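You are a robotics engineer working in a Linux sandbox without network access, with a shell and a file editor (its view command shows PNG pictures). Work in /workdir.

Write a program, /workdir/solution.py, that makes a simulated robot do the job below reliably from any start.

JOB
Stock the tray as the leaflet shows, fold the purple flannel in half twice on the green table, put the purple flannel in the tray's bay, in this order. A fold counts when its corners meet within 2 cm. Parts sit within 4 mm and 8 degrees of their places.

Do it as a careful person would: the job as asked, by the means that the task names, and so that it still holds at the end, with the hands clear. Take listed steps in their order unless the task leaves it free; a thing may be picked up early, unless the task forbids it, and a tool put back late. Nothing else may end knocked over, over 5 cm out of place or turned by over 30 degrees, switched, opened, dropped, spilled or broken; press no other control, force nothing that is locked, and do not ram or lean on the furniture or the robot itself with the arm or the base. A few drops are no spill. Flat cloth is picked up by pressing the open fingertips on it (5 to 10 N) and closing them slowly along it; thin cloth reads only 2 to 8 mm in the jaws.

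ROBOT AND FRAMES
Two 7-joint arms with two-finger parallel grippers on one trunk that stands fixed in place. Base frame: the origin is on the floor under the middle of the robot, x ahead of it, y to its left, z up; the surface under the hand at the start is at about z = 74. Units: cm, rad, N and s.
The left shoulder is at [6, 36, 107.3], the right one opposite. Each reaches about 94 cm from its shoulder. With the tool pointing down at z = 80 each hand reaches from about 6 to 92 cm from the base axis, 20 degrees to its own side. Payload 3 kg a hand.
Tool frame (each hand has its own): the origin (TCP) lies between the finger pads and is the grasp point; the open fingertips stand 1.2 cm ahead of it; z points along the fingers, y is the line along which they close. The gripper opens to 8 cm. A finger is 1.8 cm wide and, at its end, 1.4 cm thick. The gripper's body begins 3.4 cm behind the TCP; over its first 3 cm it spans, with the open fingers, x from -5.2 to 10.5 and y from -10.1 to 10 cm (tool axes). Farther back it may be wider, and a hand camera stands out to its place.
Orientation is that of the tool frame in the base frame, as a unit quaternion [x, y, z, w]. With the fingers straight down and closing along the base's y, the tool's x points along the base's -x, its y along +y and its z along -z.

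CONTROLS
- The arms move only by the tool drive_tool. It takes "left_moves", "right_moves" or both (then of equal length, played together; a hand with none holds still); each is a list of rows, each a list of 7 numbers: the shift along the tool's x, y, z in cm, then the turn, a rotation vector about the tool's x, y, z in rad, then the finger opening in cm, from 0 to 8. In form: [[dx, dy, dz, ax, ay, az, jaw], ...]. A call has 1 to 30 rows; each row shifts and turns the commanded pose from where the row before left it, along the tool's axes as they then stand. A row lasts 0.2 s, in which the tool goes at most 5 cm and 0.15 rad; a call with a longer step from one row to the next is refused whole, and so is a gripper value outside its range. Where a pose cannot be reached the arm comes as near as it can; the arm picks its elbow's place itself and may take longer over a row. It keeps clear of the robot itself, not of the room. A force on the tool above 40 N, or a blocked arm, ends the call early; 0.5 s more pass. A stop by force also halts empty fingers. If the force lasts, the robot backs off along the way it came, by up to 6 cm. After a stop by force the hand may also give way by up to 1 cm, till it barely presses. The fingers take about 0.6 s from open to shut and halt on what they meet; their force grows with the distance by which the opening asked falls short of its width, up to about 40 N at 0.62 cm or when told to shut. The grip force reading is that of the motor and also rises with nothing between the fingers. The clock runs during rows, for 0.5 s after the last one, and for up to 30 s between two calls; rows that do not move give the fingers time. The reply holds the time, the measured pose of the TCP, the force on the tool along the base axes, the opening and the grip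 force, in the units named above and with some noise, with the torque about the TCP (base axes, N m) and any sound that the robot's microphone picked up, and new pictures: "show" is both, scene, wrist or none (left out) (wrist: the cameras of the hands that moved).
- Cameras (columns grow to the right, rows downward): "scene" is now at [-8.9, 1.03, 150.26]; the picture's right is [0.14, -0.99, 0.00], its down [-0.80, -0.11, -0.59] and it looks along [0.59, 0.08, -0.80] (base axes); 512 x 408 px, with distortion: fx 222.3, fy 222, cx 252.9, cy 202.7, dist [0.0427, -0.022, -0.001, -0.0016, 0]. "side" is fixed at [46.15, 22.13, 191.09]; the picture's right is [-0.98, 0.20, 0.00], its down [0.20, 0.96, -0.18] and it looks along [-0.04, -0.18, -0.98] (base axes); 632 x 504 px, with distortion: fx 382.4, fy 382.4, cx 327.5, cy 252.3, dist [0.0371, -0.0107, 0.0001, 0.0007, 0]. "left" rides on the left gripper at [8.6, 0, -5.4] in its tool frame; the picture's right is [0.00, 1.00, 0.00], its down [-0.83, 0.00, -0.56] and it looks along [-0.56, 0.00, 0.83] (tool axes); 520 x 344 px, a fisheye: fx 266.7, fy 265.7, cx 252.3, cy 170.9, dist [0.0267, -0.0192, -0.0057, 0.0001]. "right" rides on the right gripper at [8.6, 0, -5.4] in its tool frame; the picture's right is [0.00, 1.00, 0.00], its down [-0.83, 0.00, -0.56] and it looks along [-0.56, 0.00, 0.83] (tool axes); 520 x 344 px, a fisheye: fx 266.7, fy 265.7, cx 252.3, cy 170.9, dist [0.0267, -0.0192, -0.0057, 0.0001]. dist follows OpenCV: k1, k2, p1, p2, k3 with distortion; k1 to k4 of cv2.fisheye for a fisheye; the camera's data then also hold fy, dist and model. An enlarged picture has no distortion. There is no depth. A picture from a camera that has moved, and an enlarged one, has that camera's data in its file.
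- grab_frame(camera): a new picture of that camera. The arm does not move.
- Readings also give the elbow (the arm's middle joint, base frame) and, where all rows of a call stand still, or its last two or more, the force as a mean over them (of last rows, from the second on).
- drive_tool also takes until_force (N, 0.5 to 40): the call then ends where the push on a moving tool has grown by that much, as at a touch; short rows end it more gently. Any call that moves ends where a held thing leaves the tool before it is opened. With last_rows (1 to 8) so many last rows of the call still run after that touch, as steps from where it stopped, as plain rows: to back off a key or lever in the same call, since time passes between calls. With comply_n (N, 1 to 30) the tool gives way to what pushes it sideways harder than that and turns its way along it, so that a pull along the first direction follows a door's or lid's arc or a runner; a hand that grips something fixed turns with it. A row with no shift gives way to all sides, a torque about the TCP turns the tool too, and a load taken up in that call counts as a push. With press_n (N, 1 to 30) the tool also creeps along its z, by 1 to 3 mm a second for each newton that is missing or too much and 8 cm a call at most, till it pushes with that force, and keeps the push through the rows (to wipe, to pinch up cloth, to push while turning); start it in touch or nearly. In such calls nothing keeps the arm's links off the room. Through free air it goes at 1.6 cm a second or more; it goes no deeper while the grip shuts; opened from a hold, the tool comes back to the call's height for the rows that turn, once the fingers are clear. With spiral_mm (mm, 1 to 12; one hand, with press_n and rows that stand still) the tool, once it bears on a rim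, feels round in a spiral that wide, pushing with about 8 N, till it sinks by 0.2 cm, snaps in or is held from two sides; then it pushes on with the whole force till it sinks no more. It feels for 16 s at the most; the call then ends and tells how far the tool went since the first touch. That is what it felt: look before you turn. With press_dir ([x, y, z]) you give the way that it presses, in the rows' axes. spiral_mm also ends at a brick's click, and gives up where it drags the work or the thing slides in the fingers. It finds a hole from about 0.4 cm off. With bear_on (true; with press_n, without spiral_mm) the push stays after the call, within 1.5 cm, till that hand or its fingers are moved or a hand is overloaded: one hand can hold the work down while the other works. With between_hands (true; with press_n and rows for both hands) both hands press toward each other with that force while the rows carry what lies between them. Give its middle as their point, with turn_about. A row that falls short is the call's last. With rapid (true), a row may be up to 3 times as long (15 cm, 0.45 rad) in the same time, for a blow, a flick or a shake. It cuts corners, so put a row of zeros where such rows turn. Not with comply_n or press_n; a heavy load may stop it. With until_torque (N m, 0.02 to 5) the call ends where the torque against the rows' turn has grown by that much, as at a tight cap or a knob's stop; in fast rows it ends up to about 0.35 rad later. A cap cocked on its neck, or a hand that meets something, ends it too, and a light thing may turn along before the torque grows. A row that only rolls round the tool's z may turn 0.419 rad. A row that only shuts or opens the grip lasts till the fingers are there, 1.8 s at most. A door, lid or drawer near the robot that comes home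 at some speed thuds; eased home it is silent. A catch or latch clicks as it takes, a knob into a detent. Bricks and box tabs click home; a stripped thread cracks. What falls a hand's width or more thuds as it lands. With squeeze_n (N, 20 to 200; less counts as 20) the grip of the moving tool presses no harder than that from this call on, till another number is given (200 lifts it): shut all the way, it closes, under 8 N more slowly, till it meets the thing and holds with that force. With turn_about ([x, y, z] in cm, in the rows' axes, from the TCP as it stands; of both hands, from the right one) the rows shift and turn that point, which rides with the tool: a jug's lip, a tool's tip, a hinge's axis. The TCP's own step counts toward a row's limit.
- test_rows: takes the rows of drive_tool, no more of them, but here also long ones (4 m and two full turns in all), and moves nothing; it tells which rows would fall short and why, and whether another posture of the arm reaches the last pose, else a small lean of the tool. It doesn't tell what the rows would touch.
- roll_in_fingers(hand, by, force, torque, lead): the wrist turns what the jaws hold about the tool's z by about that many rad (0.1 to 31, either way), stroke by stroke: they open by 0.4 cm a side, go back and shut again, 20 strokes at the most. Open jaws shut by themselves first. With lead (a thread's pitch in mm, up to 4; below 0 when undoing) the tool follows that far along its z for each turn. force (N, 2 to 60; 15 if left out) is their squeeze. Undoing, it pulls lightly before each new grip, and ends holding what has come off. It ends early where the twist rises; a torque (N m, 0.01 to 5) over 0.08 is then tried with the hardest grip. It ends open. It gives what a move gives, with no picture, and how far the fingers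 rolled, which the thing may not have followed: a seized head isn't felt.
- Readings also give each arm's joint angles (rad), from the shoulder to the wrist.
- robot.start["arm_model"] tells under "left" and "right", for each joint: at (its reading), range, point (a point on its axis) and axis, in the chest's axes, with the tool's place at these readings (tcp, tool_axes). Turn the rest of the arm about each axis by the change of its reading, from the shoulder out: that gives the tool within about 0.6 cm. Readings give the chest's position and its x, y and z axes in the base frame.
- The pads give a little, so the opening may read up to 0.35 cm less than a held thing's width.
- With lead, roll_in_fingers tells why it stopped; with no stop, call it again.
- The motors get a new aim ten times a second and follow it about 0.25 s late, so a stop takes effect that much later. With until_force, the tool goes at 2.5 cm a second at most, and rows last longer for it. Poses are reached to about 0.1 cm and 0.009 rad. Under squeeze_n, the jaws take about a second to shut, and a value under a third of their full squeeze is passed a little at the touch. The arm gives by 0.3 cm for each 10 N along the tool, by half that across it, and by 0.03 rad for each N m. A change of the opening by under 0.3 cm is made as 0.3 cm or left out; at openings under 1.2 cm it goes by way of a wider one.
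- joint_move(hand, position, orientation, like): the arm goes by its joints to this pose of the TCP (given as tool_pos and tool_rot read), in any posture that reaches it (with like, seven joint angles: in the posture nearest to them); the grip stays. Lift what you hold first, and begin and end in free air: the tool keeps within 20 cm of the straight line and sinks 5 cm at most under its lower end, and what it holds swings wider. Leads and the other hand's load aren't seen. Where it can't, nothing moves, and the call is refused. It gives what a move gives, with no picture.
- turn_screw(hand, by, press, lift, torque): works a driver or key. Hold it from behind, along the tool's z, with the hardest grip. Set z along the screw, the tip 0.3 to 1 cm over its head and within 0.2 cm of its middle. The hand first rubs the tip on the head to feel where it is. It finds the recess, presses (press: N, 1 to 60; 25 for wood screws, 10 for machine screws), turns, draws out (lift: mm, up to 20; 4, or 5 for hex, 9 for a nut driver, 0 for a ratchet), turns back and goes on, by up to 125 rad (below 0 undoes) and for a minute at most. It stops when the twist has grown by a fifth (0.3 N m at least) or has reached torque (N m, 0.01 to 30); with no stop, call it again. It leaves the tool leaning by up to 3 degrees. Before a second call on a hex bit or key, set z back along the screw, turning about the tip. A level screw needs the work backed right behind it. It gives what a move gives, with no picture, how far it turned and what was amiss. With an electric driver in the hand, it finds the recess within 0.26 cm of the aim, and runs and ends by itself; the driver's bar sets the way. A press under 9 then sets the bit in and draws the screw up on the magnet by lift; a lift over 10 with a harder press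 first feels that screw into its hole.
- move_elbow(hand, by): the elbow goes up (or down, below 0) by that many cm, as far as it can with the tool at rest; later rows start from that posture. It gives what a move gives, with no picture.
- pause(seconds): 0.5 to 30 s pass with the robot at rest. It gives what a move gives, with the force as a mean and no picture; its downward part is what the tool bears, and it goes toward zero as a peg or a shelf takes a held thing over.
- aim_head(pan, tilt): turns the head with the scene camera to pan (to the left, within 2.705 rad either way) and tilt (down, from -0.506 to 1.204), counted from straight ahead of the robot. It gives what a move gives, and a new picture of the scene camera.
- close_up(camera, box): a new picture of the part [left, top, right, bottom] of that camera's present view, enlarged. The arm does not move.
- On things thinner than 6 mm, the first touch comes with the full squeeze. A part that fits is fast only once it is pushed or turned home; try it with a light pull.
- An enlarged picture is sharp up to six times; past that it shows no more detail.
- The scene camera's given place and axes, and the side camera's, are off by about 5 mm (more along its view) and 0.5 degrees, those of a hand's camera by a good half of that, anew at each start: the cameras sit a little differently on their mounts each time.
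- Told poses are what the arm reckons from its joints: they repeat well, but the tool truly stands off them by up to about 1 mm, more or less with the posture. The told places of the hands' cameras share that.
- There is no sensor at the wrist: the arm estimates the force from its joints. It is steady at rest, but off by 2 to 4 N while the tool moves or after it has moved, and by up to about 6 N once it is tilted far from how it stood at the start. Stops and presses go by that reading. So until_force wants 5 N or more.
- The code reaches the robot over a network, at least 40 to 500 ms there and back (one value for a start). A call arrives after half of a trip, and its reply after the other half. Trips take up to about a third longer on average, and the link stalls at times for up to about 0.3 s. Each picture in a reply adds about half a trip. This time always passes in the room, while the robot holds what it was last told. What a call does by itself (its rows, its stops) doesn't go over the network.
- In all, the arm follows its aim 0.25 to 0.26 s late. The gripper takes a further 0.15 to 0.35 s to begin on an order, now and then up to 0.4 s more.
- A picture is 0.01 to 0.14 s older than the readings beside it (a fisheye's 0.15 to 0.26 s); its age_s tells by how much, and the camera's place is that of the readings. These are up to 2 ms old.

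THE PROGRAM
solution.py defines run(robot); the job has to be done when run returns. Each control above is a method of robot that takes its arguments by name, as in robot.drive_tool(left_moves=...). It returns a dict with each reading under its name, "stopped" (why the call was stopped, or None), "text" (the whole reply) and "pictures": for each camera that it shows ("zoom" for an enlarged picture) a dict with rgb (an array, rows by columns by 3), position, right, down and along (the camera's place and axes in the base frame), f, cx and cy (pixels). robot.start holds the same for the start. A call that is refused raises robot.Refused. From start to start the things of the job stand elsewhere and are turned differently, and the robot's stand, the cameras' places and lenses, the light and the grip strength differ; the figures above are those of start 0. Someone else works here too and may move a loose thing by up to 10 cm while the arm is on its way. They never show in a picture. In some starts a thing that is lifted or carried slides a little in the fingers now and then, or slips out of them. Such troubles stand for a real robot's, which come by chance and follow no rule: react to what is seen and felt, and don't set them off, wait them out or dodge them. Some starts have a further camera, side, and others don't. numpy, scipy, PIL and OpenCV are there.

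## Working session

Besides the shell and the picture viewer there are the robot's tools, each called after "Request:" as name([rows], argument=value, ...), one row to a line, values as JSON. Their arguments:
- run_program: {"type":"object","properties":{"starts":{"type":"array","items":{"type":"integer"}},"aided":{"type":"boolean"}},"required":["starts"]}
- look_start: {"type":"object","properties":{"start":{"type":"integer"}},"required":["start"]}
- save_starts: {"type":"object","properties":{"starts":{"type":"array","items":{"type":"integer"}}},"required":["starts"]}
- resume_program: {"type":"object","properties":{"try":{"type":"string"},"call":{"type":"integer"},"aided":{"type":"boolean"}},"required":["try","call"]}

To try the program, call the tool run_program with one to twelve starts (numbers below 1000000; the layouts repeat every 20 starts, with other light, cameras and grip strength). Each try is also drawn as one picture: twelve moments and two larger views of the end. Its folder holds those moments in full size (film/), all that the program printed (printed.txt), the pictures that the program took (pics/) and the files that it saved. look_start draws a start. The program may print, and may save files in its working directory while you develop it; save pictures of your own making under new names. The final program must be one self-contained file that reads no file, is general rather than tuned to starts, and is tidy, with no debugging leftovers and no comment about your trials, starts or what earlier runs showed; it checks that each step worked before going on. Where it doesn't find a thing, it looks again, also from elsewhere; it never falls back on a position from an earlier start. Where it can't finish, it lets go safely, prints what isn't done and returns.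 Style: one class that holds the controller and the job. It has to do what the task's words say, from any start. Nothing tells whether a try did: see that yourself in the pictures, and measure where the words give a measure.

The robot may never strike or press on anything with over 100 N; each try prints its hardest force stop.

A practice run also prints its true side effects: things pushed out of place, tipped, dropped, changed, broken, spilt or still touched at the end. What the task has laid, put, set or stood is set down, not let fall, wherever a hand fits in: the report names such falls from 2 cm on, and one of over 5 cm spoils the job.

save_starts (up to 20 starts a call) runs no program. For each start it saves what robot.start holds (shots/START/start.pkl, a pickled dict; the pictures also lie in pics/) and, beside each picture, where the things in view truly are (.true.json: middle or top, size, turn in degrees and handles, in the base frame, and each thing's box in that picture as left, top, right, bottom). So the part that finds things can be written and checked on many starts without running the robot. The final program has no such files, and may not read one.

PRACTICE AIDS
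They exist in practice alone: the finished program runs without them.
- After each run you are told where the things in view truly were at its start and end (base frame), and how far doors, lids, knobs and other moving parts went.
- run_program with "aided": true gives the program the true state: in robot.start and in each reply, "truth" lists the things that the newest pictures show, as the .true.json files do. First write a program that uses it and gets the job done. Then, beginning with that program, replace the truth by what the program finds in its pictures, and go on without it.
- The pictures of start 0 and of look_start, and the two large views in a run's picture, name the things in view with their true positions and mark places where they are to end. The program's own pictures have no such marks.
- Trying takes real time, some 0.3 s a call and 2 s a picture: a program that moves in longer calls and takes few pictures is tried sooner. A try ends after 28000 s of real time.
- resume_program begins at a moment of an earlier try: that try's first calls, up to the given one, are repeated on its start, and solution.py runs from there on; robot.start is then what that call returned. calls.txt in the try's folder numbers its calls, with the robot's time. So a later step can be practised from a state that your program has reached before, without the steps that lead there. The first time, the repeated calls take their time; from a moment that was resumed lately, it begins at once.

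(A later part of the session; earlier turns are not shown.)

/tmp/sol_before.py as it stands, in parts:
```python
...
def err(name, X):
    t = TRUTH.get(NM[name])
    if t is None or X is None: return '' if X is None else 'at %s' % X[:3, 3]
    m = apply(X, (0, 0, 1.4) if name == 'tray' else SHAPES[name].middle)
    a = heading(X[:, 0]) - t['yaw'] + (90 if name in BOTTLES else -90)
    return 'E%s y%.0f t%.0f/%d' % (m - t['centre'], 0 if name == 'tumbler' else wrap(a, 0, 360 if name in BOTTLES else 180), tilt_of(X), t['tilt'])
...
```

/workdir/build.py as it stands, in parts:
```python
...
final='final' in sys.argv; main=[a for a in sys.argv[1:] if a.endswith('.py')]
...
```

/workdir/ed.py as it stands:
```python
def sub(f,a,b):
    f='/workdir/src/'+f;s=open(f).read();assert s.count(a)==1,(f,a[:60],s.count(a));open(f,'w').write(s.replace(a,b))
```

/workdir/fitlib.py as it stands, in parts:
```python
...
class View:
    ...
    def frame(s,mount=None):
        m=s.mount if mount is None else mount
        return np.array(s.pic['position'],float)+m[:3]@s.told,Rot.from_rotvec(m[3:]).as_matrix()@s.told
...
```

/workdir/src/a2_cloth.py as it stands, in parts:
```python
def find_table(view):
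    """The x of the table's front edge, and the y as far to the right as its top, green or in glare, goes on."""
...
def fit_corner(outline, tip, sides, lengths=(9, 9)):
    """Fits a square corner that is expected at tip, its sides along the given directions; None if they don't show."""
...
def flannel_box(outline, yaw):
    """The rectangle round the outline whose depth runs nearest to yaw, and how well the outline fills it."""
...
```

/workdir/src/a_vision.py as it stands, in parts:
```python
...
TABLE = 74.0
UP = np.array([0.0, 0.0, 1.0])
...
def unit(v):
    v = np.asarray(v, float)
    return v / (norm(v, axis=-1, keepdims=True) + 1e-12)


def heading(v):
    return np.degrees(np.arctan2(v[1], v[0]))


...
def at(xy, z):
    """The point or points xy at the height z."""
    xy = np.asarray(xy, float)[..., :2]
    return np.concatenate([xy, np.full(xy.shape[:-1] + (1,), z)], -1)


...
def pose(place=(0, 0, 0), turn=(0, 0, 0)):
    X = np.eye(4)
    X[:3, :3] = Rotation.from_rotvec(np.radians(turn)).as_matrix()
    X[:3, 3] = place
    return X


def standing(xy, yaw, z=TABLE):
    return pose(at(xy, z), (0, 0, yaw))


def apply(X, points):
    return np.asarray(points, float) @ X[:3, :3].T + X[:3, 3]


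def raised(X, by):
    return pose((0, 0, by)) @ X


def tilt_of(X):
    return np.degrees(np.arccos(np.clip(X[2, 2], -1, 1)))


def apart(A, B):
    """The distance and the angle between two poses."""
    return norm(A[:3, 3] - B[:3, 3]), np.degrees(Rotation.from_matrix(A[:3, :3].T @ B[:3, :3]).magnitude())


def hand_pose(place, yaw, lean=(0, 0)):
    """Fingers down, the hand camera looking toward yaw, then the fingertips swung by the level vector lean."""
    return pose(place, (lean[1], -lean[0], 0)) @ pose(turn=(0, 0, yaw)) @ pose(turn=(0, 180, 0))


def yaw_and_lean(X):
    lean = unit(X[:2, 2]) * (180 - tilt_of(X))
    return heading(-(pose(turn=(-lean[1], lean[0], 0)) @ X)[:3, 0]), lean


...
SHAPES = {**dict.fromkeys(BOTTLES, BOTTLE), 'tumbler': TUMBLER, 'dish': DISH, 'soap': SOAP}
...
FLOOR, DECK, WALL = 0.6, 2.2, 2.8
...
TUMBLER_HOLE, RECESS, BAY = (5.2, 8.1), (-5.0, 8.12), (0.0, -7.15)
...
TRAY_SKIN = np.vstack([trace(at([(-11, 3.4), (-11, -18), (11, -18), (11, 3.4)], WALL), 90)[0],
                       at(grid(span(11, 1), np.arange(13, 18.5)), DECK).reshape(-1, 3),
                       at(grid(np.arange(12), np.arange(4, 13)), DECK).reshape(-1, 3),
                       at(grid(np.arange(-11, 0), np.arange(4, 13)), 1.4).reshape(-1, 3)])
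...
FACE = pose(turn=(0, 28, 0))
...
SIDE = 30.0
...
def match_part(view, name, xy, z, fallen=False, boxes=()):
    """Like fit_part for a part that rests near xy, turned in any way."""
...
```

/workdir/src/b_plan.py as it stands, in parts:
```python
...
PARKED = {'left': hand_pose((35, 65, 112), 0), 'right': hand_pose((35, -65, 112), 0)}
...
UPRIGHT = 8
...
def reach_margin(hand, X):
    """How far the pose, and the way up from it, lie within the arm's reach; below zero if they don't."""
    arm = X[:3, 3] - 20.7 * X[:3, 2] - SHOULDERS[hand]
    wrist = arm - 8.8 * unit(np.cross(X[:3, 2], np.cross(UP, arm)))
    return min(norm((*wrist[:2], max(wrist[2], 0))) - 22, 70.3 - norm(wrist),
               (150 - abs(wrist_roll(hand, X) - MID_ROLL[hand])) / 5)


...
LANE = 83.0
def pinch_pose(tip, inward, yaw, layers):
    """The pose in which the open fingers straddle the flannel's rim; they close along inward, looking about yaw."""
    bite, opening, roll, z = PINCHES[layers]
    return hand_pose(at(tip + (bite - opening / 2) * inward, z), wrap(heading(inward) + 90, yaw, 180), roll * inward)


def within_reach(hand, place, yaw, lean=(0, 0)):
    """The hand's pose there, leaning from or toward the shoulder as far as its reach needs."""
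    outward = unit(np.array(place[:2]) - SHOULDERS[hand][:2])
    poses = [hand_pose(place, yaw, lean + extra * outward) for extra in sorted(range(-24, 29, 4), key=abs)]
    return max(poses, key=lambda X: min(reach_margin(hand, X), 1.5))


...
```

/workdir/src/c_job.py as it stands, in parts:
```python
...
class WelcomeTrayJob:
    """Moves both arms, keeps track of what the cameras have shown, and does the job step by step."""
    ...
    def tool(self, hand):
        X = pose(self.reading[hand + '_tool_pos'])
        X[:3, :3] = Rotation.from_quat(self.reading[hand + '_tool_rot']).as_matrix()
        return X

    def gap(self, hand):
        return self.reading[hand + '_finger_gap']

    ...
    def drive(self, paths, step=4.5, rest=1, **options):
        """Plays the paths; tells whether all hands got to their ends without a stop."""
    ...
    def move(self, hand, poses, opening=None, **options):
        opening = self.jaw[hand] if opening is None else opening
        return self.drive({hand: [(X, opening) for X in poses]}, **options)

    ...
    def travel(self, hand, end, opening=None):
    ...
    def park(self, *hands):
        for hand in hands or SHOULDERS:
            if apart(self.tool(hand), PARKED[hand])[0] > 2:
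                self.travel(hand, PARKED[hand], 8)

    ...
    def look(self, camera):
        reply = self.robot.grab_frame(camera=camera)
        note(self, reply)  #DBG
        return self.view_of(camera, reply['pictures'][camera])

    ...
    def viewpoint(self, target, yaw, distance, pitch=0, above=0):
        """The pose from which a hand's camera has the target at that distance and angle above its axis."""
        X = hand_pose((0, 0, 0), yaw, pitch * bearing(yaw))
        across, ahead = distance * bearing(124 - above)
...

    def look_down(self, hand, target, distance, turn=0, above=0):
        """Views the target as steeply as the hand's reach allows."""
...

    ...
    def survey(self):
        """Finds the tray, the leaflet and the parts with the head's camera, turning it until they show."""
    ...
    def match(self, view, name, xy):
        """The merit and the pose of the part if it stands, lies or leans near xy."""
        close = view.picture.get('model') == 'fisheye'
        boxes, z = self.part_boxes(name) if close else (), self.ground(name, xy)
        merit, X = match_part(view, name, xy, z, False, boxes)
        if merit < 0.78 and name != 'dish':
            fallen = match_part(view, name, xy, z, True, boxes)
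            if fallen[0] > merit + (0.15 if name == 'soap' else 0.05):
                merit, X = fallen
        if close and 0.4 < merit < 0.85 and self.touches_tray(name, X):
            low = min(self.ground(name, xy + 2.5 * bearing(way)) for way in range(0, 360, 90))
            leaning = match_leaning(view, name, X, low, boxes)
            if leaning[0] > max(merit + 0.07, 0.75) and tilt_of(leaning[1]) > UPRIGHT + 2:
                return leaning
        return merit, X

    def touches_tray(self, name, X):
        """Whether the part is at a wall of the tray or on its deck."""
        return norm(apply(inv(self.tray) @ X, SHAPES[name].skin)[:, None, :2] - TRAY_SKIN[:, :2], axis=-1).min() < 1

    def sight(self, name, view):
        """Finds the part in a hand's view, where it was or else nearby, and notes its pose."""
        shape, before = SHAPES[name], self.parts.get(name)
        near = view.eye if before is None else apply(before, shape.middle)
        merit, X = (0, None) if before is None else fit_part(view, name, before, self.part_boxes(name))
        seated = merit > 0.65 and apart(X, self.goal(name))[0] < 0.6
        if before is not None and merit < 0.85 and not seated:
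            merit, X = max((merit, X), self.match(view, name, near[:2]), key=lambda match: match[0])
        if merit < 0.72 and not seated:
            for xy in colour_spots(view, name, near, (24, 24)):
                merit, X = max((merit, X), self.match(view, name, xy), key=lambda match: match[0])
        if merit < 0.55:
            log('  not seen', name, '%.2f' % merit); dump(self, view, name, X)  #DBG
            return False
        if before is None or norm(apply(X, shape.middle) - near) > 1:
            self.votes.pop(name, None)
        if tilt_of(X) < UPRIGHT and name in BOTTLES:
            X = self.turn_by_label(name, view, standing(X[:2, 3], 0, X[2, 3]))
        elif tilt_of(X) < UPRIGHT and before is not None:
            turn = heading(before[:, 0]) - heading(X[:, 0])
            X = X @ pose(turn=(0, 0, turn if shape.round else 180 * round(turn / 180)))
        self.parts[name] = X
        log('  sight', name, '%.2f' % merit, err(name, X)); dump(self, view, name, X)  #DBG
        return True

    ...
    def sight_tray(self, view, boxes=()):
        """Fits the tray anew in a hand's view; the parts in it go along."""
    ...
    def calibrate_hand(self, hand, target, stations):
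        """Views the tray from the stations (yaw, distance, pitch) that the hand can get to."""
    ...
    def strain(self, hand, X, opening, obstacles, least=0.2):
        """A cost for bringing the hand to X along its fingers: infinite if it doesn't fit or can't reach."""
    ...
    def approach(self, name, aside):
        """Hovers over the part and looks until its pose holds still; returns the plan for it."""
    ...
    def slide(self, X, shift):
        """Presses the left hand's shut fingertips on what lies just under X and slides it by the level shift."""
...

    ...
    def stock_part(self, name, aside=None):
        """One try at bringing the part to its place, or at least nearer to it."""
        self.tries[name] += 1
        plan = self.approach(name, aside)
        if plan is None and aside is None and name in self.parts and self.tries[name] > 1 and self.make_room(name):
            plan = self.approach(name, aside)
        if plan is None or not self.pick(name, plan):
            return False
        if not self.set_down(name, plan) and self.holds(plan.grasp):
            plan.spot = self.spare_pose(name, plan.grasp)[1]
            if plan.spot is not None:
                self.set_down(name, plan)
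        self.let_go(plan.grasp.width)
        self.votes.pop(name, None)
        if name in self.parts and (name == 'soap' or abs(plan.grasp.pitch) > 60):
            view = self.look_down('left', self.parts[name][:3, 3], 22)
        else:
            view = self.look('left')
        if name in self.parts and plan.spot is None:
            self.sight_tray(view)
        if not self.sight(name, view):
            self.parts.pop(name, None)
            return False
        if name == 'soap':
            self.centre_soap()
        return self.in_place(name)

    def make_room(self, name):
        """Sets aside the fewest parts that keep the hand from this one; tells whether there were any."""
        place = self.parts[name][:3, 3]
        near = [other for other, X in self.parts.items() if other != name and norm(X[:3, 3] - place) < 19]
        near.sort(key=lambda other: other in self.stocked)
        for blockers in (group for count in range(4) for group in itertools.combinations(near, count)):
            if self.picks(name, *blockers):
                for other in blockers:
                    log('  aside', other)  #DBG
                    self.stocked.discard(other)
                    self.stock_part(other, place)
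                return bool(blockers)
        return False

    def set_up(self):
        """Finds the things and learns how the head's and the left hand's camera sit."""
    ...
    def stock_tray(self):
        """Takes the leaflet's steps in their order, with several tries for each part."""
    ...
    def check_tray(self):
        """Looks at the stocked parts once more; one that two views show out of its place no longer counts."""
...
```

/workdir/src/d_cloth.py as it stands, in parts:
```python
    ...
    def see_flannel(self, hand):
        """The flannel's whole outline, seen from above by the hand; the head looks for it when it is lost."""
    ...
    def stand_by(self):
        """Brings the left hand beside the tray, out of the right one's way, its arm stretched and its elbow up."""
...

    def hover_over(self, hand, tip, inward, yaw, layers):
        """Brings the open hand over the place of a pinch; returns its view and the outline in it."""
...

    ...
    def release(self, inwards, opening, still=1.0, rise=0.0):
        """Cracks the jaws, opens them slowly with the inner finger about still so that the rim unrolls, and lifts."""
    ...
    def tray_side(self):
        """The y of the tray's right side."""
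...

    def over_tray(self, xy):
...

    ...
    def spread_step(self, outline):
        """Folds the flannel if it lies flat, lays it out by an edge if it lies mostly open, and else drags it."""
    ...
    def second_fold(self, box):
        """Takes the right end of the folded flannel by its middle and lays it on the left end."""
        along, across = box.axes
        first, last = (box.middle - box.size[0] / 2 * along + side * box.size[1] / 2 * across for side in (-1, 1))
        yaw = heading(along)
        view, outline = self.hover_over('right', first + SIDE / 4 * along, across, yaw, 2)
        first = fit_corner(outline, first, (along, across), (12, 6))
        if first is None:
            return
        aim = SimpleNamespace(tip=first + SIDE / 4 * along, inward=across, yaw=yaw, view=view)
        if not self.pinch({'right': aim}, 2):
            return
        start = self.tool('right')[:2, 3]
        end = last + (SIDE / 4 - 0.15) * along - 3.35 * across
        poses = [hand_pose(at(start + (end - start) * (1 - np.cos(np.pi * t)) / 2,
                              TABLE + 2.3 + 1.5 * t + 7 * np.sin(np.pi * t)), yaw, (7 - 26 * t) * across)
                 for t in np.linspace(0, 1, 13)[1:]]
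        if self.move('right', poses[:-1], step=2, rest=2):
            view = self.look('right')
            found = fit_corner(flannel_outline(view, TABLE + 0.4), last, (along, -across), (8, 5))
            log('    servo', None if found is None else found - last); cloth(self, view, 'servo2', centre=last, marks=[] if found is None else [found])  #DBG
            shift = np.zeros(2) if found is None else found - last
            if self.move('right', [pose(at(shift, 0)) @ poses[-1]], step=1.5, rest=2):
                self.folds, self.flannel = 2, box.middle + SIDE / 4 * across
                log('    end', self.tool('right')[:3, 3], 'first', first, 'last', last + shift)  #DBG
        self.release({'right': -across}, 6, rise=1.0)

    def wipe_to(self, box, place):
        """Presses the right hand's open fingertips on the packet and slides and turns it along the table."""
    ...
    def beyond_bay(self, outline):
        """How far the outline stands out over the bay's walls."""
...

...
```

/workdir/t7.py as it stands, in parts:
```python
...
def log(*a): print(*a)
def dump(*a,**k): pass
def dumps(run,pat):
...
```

View /workdir/v/a.png

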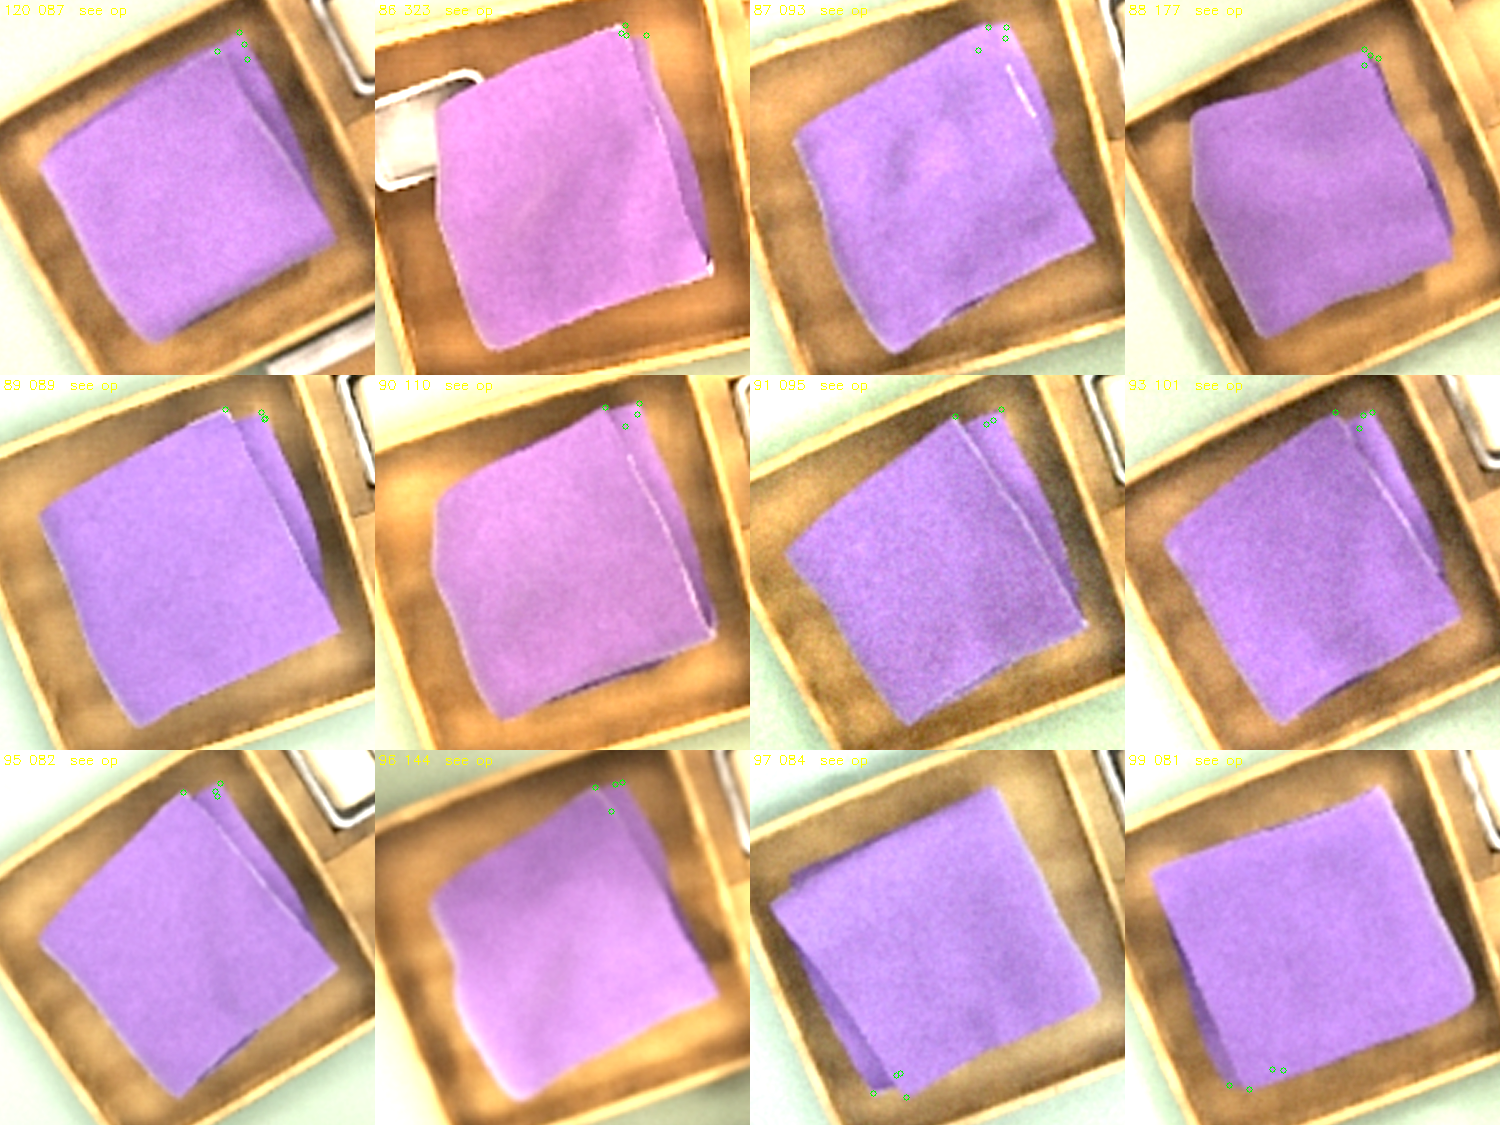

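```bash
cd /workdir; sed -n '/^def hand_boxes/,/^def /p;/^def hand_pose/,/^def /p;/^def yaw_and_lean/,/^def /p;/^def standing/,/^def /p;/^TRAY_BLOCKS/,/^$/p' src/a_vision.py; grep -h -B1 "pinch 4" runs/035_start*/log.txt | grep -v "^--" | paste - - | head -20; grep -h "^state 2" runs/040*/log.txt | head -8; cat build.py
```

```text
def standing(xy, yaw, z=TABLE):
    return pose(at(xy, z), (0, 0, yaw))


def apply(X, points):
def hand_pose(place, yaw, lean=(0, 0)):
    """Fingers down, the hand camera looking toward yaw, then the fingertips swung by the level vector lean."""
    return pose(place, (lean[1], -lean[0], 0)) @ pose(turn=(0, 0, yaw)) @ pose(turn=(0, 180, 0))


def yaw_and_lean(X):
def yaw_and_lean(X):
    lean = unit(X[:2, 2]) * (180 - tilt_of(X))
    return heading(-(pose(turn=(-lean[1], lean[0], 0)) @ X)[:3, 0]), lean


def ring(a, b, corner, z, count=32):
TRAY_BLOCKS = (((-11, 12.4, 0), (11, 18, DECK)), ((0, 3, 0), (11, 12.4, DECK)), ((-11, 3, 0), (0, 12.4, 1.4)))
TRAY_SKIN = np.vstack([trace(at([(-11, 3.4), (-11, -18), (11, -18), (11, 3.4)], WALL), 90)[0],
                       at(grid(span(11, 1), np.arange(13, 18.5)), DECK).reshape(-1, 3),
                       at(grid(np.arange(12), np.arange(4, 13)), DECK).reshape(-1, 3),
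                       at(grid(np.arange(-11, 0), np.arange(4, 13)), 1.4).reshape(-1, 3)])

def hand_boxes(X, gap):
    """Boxes around the fingers, then the palm, then the rest of a hand at X."""
    boxes = []
    for wide, thick, near, far in ((0.95, 1.5, -0.6, 1.2), (1.05, 2.1, -1.8, -0.6), (1.1, 2.7, -3.4, -1.8)):
        boxes.append((X, (-wide, gap / 2, near), (wide, gap / 2 + thick, far)))
        boxes.append((X, (-wide, -gap / 2 - thick, near), (wide, -gap / 2, far)))
    return boxes + [(X, (-3.2, -10.2, -12), (3.2, 10.2, -3.4)), (X, (-5.2, -5, -22), (5.2, 5, -3.4)),
                    (X, (0, -5, -12), (10.5, 5, -3.4))]


# ---------------------------------------------------------------- pictures

def log_colour(rgb):
    press 1.6 z2.14	    pinch 4 0.93 8.0 z2.39
    press 1.4 z2.14	    pinch 4 1.23 6.5 z2.21
    press 4.1 z2.17	    pinch 4 1.15 10.8 z2.36
    press 4.8 z2.15	    pinch 4 1.29 10.0 z2.28
    press 4.9 z2.16	    pinch 4 1.2 7.7 z2.25
    press 3.6 z2.19	    pinch 4 0.96 10.1 z2.37
    press 4.3 z2.19	    pinch 4 1.32 7.5 z2.20
    press 2.9 z2.17	    pinch 4 1.31 10.0 z2.38
    press 5.2 z2.14	    pinch 4 1.43 10.1 z2.33
    press 1.8 z2.15	    pinch 4 1.27 7.3 z2.33
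    press 3.6 z2.14	    pinch 4 1.2 5.3 z2.23
    press 4.5 z2.16	    pinch 4 1.2 7.4 z2.17
    press 3.9 z2.16	    pinch 4 1.25 9.9 z2.27
    press 4.5 z2.15	    pinch 4 1.34 9.8 z2.35
    press 5.2 z2.21	    pinch 4 1.15 13.2 z2.45
    press 5.8 z2.18	    pinch 4 1.08 14.3 z2.42
state 2 t 498.4 area 238 [15.57 16.02] fill 0.95 beyond 23.3 [-14.4  -32.45] 1
state 2 t 519.7 area 245 [15.91 16.25] fill 0.95 beyond 23.2 [  0.52 -32.09] 177
state 2 t 555.3 area 258 [16.49 17.07] fill 0.92 beyond -1.5 [ 0.03 -6.99] 179
state 2 t 960.0 area 242 [15.55 16.19] fill 0.96 beyond 20.8 [-13.58 -30.02] -1
state 2 t 982.8 area 245 [15.51 16.44] fill 0.96 beyond 23.8 [  0.54 -32.92] -177
state 2 t 1022.5 area 234 [15.97 15.67] fill 0.94 beyond -0.9 [ 0.03 -8.71] -177
state 2 t 880.9 area 237 [15.52 16.02] fill 0.95 beyond 22.2 [-12.44 -31.04] 5
state 2 t 902.4 area 239 [15.41 16.11] fill 0.96 beyond 23.5 [  0.36 -32.16] 173
import sys,re,glob
final='final' in sys.argv; main=[a for a in sys.argv[1:] if a.endswith('.py')]
F=['src/a_vision.py','src/a2_cloth.py','src/b_plan.py','src/c_job.py','src/d_cloth.py',main[0] if main else 'src/e_main.py']+([] if final else ['src/z_debug.py'])
import os
s=''.join(open(f).read() for f in F if os.path.exists(f))
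if final: s=''.join(l for l in s.splitlines(True) if '#DBG' not in l)
open('solution.py','w').write(s);compile(s,'solution.py','exec');print(len(s.splitlines()),'lines')
```

```bash
cd /workdir; cp -r src src_bak7; python3 - <<'E'
from ed import sub
sub('c_job.py',"""        if close and 0.4 < merit < 0.85 and self.touches_tray(name, X):
            low""","""        if close and 0.4 < merit < 0.88 and not SHAPES[name].round and self.touches_tray(name, X):
            perched = match_part(view, name, xy, TABLE + WALL, False, boxes)
            merit, X = perched if perched[0] > max(merit + 0.05, 0.8) else (merit, X)
        if close and 0.4 < merit < 0.85 and self.touches_tray(name, X):
            low""")
sub('c_job.py','''    def touches_tray(self, name, X):
        """Whether the part is at a wall of the tray or on its deck."""
        return norm(apply(inv(self.tray) @ X, SHAPES[name].skin)[:, None, :2] - TRAY_SKIN[:, :2], axis=-1).min() < 1
''','''    def touches_tray(self, name, X, within=1.0):
        """Whether the part is at a wall of the tray or on its deck."""
        skin = apply(inv(self.tray) @ X, SHAPES[name].skin)
        return norm(skin[:, None, :2] - TRAY_SKIN[:, :2], axis=-1).min() < within
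''')
sub('c_job.py','''        if plan is None and aside is None and name in self.parts and self.tries[name] > 1 and self.make_room(name):
            plan = self.approach(name, aside)
''','''        if plan is None and aside is None and name in self.parts and self.tries[name] > 1 and (
                self.tries[name] % 4 and self.draw_clear(name) or self.make_room(name)):
            plan = self.approach(name, aside)
''')
sub('c_job.py','''    def make_room(self, name):''','''    def draw_clear(self, name):
        """Rolls or slides a part that lies too close to the tray for any grasp away from it; tells whether it did."""
        X, shape, obstacles = self.parts[name], SHAPES[name], self.obstacles(name)
        if shape.round and tilt_of(X) < 45 or not self.touches_tray(name, X, 2.5):
            return False
        middle, skin = apply(X, shape.middle)[:2], apply(X, shape.skin)
        offsets = middle - obstacles[:, :2]
        way = unit((offsets / (norm(offsets, axis=1, keepdims=True) + 2) ** 4).sum(0))
        shift, top = way * (1.8 if shape.round else 3.5), at(middle - 0.3 * way, skin[:, 2].max() + 1.1)
        poses = [hand_pose(top, heading(way) + turn, -lean * way) for lean in (0, 12, 24) for turn in (0, 180, 90, -90)]
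        for Y in poses:
            if all(self.strain('left', pose(at(shift * part, 0)) @ Y, 0, obstacles, 0.1) < np.inf for part in (0, 1)):
                self.slide(Y, shift)
                return True
        return False

    def make_room(self, name):''')
E
python3 build.py; python3 - <<'E'
from t7 import *
n=0
for f,line,d in dumps('runs/040_start122','sight soap'):
    j=d['job'];n+=1
    if n<2 or n>12: continue
    print(f[-8:],line[:60],'->',end='')
    X=j.parts.pop('soap'); j.parts['soap']=X
    m,Y=j.match(d['view'],'soap',apply(X,SHAPES['soap'].middle)[:2]); print('%.2f'%m,err('soap',Y))
for run,name,pat in (('runs/040_start122','soap','sight soap .*t90'),('runs/040_start122','soap','sight soap 0.95'),('runs/040_start126','pink','sight pink 0.9')):
  for f,line,d in dumps(run,pat):
    j=d['job'];j.leaflet=d['boxes'][-1][0]@inv(FACE)
    j.slide=lambda Y,s:print('slide',apply(inv(j.tray),Y[:3,3]),yaw_and_lean(Y),s)
    print(line[:50],j.draw_clear(name));break
E
```

```text
2028 lines
d047.pkl   sight soap 0.90 E[ 0.71 -0.2  -1.2 ] y-1 t17/0 ->0.94 E[ 0.48 -0.06 -0.92] y-2 t31/0
d048.pkl   sight soap 0.60 E[ 1.09  1.5  -1.4 ] y2 t0/0 ->0.67 E[ 0.39  0.67 -0.8 ] y1 t90/0
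d049.pkl   sight soap 0.88 E[ 0.38 -0.23 -1.3 ] y2 t17/0 ->0.96 E[ 0.03 -0.02  0.  ] y2 t0/0
d050.pkl   sight soap 0.95 E[ 0.09 -0.24 -0.74] y7 t32/0 ->0.95 E[ 0.03 -0.    0.  ] y1 t0/0
d056.pkl   sight soap 0.66 E[-0.1   0.07 -0.74] y2 t32/0 ->0.88 E[ 0.22 -0.14  0.  ] y1 t0/0
d057.pkl   sight soap 0.68 E[ 5.74 -2.34 -2.2 ] y-76 t0/0 ->0.61 E[ 4.97 -2.6  -2.2 ] y16 t0/0
d059.pkl   sight soap 0.87 E[ 1.52 -1.51 -2.2 ] y4 t0/0 ->0.87 E[ 1.52 -1.51 -2.2 ] y3 t0/0
d060.pkl   sight soap 0.85 E[ 0.54 -0.23 -2.2 ] y1 t0/0 ->0.94 E[ 0.   -0.02  0.  ] y1 t0/0
d061.pkl   sight soap 0.92 E[ 0.05 -0.23 -0.7 ] y7 t31/0 ->0.96 E[ 0.01 -0.02  0.  ] y1 t0/0
d069.pkl   sight soap 0.94 E[ 0.23 -0.02 -0.7 ] y1 t31/0 ->0.93 E[ 0.04 -0.01  0.  ] y1 t0/0
d070.pkl   sight soap 0.95 E[ 0.1  -0.17 -0.7 ] y5 t31/0 ->0.95 E[0.03 0.01 0.  ] y1 t0/0
slide [-5.7  -0.39  5.28] (np.float64(-105.76101565987953), array([-0., -0.])) [-0.95 -3.37]
  sight soap 0.92 E[ 0.08 -0.02 -0.  ] y-3 t90/90 True
slide [-3.73  3.45  6.99] (np.float64(-105.35497596106745), array([-0., -0.])) [-0.93 -3.38]
  sight soap 0.95 E[ 0.09 -0.24 -0.74] y7 t32/0 True
slide [-12.75  10.57   3.73] (np.float64(18.47543116235769), array([11.38,  3.8 ])) [-1.71 -0.57]
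  sight pink 0.92 E[ 0.19 -0.12 -0.07] y1 t90/90 True
```

```bash
cd /workdir; python3 - <<'E'
from ed import sub
sub('c_job.py',"        if before is not None and merit < 0.85 and not seated:","        if before is not None and (merit < 0.85 or UPRIGHT < tilt_of(X) < 80) and not seated:")
sub('d_cloth.py',"- 3.35 * across","- 3.6 * across")
E
cat > m_var.py <<'E'

    def layers(self, tag, view=None, frame=None):
        view = view or self.look('left')
        C = np.array(TRUTH['purple flannel']['own_corners'])
        if self.o is None:
            k = C[:, 2].argmin(); w = 1 if C[(k + 1) % 4, 2] < C[k - 1, 2] else -1
            self.o = (k + w * np.arange(4)) % 4
        C = C[self.o]; G = norm(C[:, None, :2] - C[None, :, :2], axis=-1).max()
        D = (C[1:] - C[0]) @ pose(turn=(0, 0, self.fold_yaw))[:3, :3]
        log('  @%-6s G%.2f' % (tag, G), (C[0] - (0, 0, TABLE)).round(1).tolist(), D.round(1).tolist(), 'gap', self.gap('left'), 'z%.2f' % (self.tool('left')[2, 3] - TABLE), self.reading['left_ft_force'][2])
        if tag in ('close', 'shut', 'down'): dump(self, view, 'cloth', None, tag=tag, order=self.o)
        return G, C

    def by_tip(self, q, inward, yaw, roll, gap):
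        X = hand_pose((0, 0, 0), yaw, roll * inward)
        y = X[:3, 1] * np.sign(X[:2, 1] @ inward)
        return pose(q - gap / 2 * y - 1.25 * X[:3, 2]) @ X

    def trial(self, box):
        r = self.rng; P, A, R, D = r.choice((0, 1)), r.choice((3.5, 7.5)), r.choice((0, 1, 3), p=(0.12, 0.44, 0.44)), r.choice((0, 1.5))
        along, across = box.axes; yaw = heading(along) - 180
        corner = box.middle - box.size[0] / 2 * along + box.size[1] / 2 * across
        floor = TABLE + FLOOR * self.over_tray(box.middle)
        view, outline = self.hover_over('left', corner + A * along, -across, yaw, 4)
        corner = outline and fit_corner(outline, corner, (along, -across), (12, 12))
        if corner is None:
            log('  no corner'); self.fails += 1; return
        if floor > TABLE and apply(inv(self.tray), at(corner + A * along, 0))[0] < -7.3:
            log('  near wall'); self.stroke(box, -1.2 * across, 1.0, 7.5); self.fails += 0.5; return
        log('TRIAL P%d A%.1f R%d D%.1f bay%d' % (P, A, R, D, floor > TABLE)); self.layers('before', view)
        q, inward = corner + A * along - 5.75 * across, -across
        gaps = np.linspace(6.3, 1.4, 8)
        if P == 0:
            shape = [(12, 1.45 - (6.3 - g) / 2 * 0.208, g) for g in gaps]
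        else:
            shape = [(min(np.degrees(np.arcsin(1.25 / (g + 1.4))), 21), 1.1, g) for g in gaps]
        poses = [self.by_tip(at(q, floor + h), inward, yaw, roll, g) for roll, h, g in shape]
        if not self.move('left', [raised(poses[0], 2)], 6.3, step=3, rest=1): self.fails += 1; return
        self.move('left', poses[:1], step=0.7); log('    press', self.reading['left_ft_force'])
        self.drive({'left': [(X, g) for X, g in zip(poses[1:], gaps[1:])] + [(poses[-1], 0)] * 2}, rest=3)
        self.layers('shut')
        start, packet = self.tool('left'), standing(corner, heading(along), floor)
        bay = self.tray @ standing(np.add(BAY, (-6.5, -8.0)), 90, FLOOR); out = bay[:2, 1]; byaw = heading(bay[:, 0]) - 180
        held = apply(inv(packet), start[:3, 3])[:2]; far, k = ((13, -15.5), 12.3) if A < 5 else ((7.5, -15.5), 9.5)
        roll = shape[-1][0]

        def over(frame, part, z, lean, back=0.0):
            return within_reach('left', apply(frame, at(held + part * (far - held) - (0, back), z)), heading(frame[:, 0]) - 180, -lean * frame[:2, 1])

        lifting = [raised(start, 2), over(packet, 0.35, 3.5 + 0.35 * k, 0), over(packet, 0.8, 6.9 + k, 0), over(bay, 0.8, 6.9 + k, 0)]
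        ok = self.move('left', lifting, step=2, rest=4)
        laying = [over(bay, part, 3.2 + k * part, lean, D) for part, lean in ((0.8, 0), (0.6, 0), (0.25, 0.6 * roll))]
        laying[0] = over(bay, 0.8, 3.2 + k * 0.9, 0, D * 0.3)
        laying += [over(bay, 0, 3.2, 8 if R == 0 else roll, back) for back in (D, 0)]
        self.move('left', laying, step=1.5, rest=2 if R == 0 else 0)
        self.fold_yaw, self.flannel = heading(bay[:, 0]), apply(self.tray, at(BAY, 0))[:2]
        if R == 0:
            self.layers('down')
            self.release({'left': -out}, 6.5, still=0.7, rise=1.8)
        else:
            q = apply(bay, (A, -5.75, 0))
            h = shape[-1][1]
            self.move('left', [self.by_tip(q + h * UP, -out, byaw, roll, 1.4)], step=0.5, rest=2); self.layers('down')
            if R == 1:
                steps = [(self.by_tip(q + hh * UP, -out, byaw, ro, g), g) for ro, hh, g in shape[::-1][1:]]
            else:
                steps = [(self.by_tip(q + (h + 0.25 * t) * UP, -out, byaw, roll + (-10 - roll) * t, 1.4 + 5.4 * t), 1.4 + 5.4 * t) for t in np.linspace(0, 1, 9)[1:]]
            self.drive({'left': [(self.tool('left'), 2.2)] * 2 + steps[1:] + steps[-1:] * 2 + [(raised(steps[-1][0], 2), steps[-1][1])]}, step=0.7, rest=0)
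            self.move('left', [raised(self.tool('left'), 7)])
        self.close_look()

    def close_look(self):
        self.travel('left', self.viewpoint(apply(self.tray, at(np.add(BAY, (-4, -5)), 1.5)), self.rng.choice((20, 45)), 22, self.rng.choice((-15, 0))), 8)
        return self.layers('close')

    def stroke(self, box, v, h, inset):
        along, across = box.axes
        place = box.middle + (inset - box.size[0] / 2) * along + (box.size[1] / 2 - inset) * across - v / 2
        X = hand_pose(at(place, TABLE + FLOOR + h + 1.25), -45)
        log('STROKE h%.1f inset%.1f' % (h, inset), (box.axes @ v).round(1).tolist())
        self.travel('left', raised(X, 4), 0); self.layers('before')
        self.move('left', [X], step=1, rest=2); log('    press', self.reading['left_ft_force'])
        self.move('left', [pose(at(v, 0)) @ X], step=0.5, rest=2); self.move('left', [raised(self.tool('left'), 6)], step=2)
        self.close_look()

    def fold_and_store(self):
        self.survey()
        self.front, self.right = np.maximum(find_table(self.scene), (0, self.tray_side() - LANE))
        self.rng = np.random.default_rng(int(self.scene.rgb.sum())); self.o = None; self.fails = 0; strokes = 0
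        self.calibrate_hand('right', (-3, -9, DECK), ((55, 22, 0), (20, 24, 0), (90, 32, 0), (60, 36, -12)))
        while self.reading['t'] < 830:
            hand = 'left' if self.folds == 2 and apart(self.tool('right'), PARKED['right'])[0] < 2 else 'right'
            if hand == 'right':
                self.stand_by()
            outline = self.see_flannel(hand)
            box, beyond = flannel_box(outline, self.fold_yaw), self.beyond_bay(outline)
            log('state', self.folds, 't', self.reading['t'], 'area %.0f' % outline.area, box.size, 'fill %.2f' % box.fill, 'beyond %.1f' % beyond, apply(inv(self.tray), at(box.middle, 0))[:2], '%.0f' % heading(box.axes[0]))
            slack = 1.5 if self.over_tray(box.middle) else 1
            C = np.array(TRUTH['purple flannel']['own_corners']); G = norm(C[:, None, :2] - C[None, :, :2], axis=-1).max()
            if self.folds and (abs(box.size - (SIDE / 2 + 0.7, SIDE / self.folds + 0.7)).max() > 2 * slack or 1 - box.fill > 0.12 * slack) or self.folds == 2 and (G > 4.5 or self.fails > 2):
                self.folds, self.idle, self.carries, self.o, self.fails = 0, 1, 0, None, 0
                if self.reading['t'] > 720: break
            if self.folds == 0:
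                self.spread_step(outline)
            elif self.folds == 1:
                self.second_fold(box)
            elif not self.over_tray(box.middle):
                place = standing((max(self.front + 14, 47), self.tray_side() - 14), 90)
                far, angle = apart(standing(box.middle, heading(box.axes[0])), place)
                if far < 4 and angle < 15:
                    self.park('right'); self.sight_tray(self.look_down('left', self.tray[:3, 3], 32)); self.trial(box)
                else:
                    self.wipe_to(box, place)
            else:
                v = (C[self.o[0]] - C[self.o[2:]].mean(0) / 2 - C[self.o[3]] / 2)[:2]
                if G > 2.2 and norm(v) > 1 and strokes < 2:
                    strokes += 1; self.stroke(box, v * min(1, 2.5 / norm(v)), self.rng.choice((1.3, 1.7, 2.1)), 4.5)
                else:
                    strokes = 0; self.trial(box)

    def do(self):
        self.set_up()
        stock_part = self.stock_part
        def limited(*a):
            if self.reading['t'] > 600: raise LookupError('late')
            return stock_part(*a)
        self.stock_part = limited
        self.stock_tray(); self.check_tray(); self.stock_tray()
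        self.park(); self.look('scene'); final(self)
        self.fold_and_store()
        log('END', len(self.stocked), 't', self.reading['t'])


def run(robot):
    WelcomeTrayJob(robot).do()
E
python3 build.py m_var.py; python3 - <<'E'
from t7 import *
j=WelcomeTrayJob.__new__(WelcomeTrayJob)
for roll,g in ((12,6.3),(21,1.4),(-10,6.8)):
    X=j.by_tip(np.array([50,0,75.45]),np.array([1.,0]),-90,roll,g);print(X[:3,3],X[:3,2],reach_margin('left',X))
print(pinch_pose(np.array([44.25,0]),np.array([1.,0]),-90,4)[:3,3])
for ty in (12,32):
  for tx in (50.4,70.4):
    print(tx,ty,[round(reach_margin('left',j.by_tip(np.array(p),np.array([1.,0]),-90,12,6.3)),1) for p in ((max(tx-12,47)-2,ty-18-14-4,75.4),(tx-1,ty-11.6,76))])
E
```

```text
2127 lines
[46.66 -0.   76.02] [ 0.21 -0.   -0.98] 20.462137383672726
[48.9  -0.   76.37] [ 0.36 -0.   -0.93] 20.048606946767165
[46.87 -0.   77.27] [-0.17 -0.   -0.98] 21.078122175428227
[46.6   0.   76.02]
50.4 12 [np.float64(10.2), np.float64(19.8)]
70.4 12 [np.float64(4.2), np.float64(11.6)]
50.4 32 [np.float64(20.1), np.float64(8.4)]
70.4 32 [np.float64(18.9), np.float64(19.5)]
```

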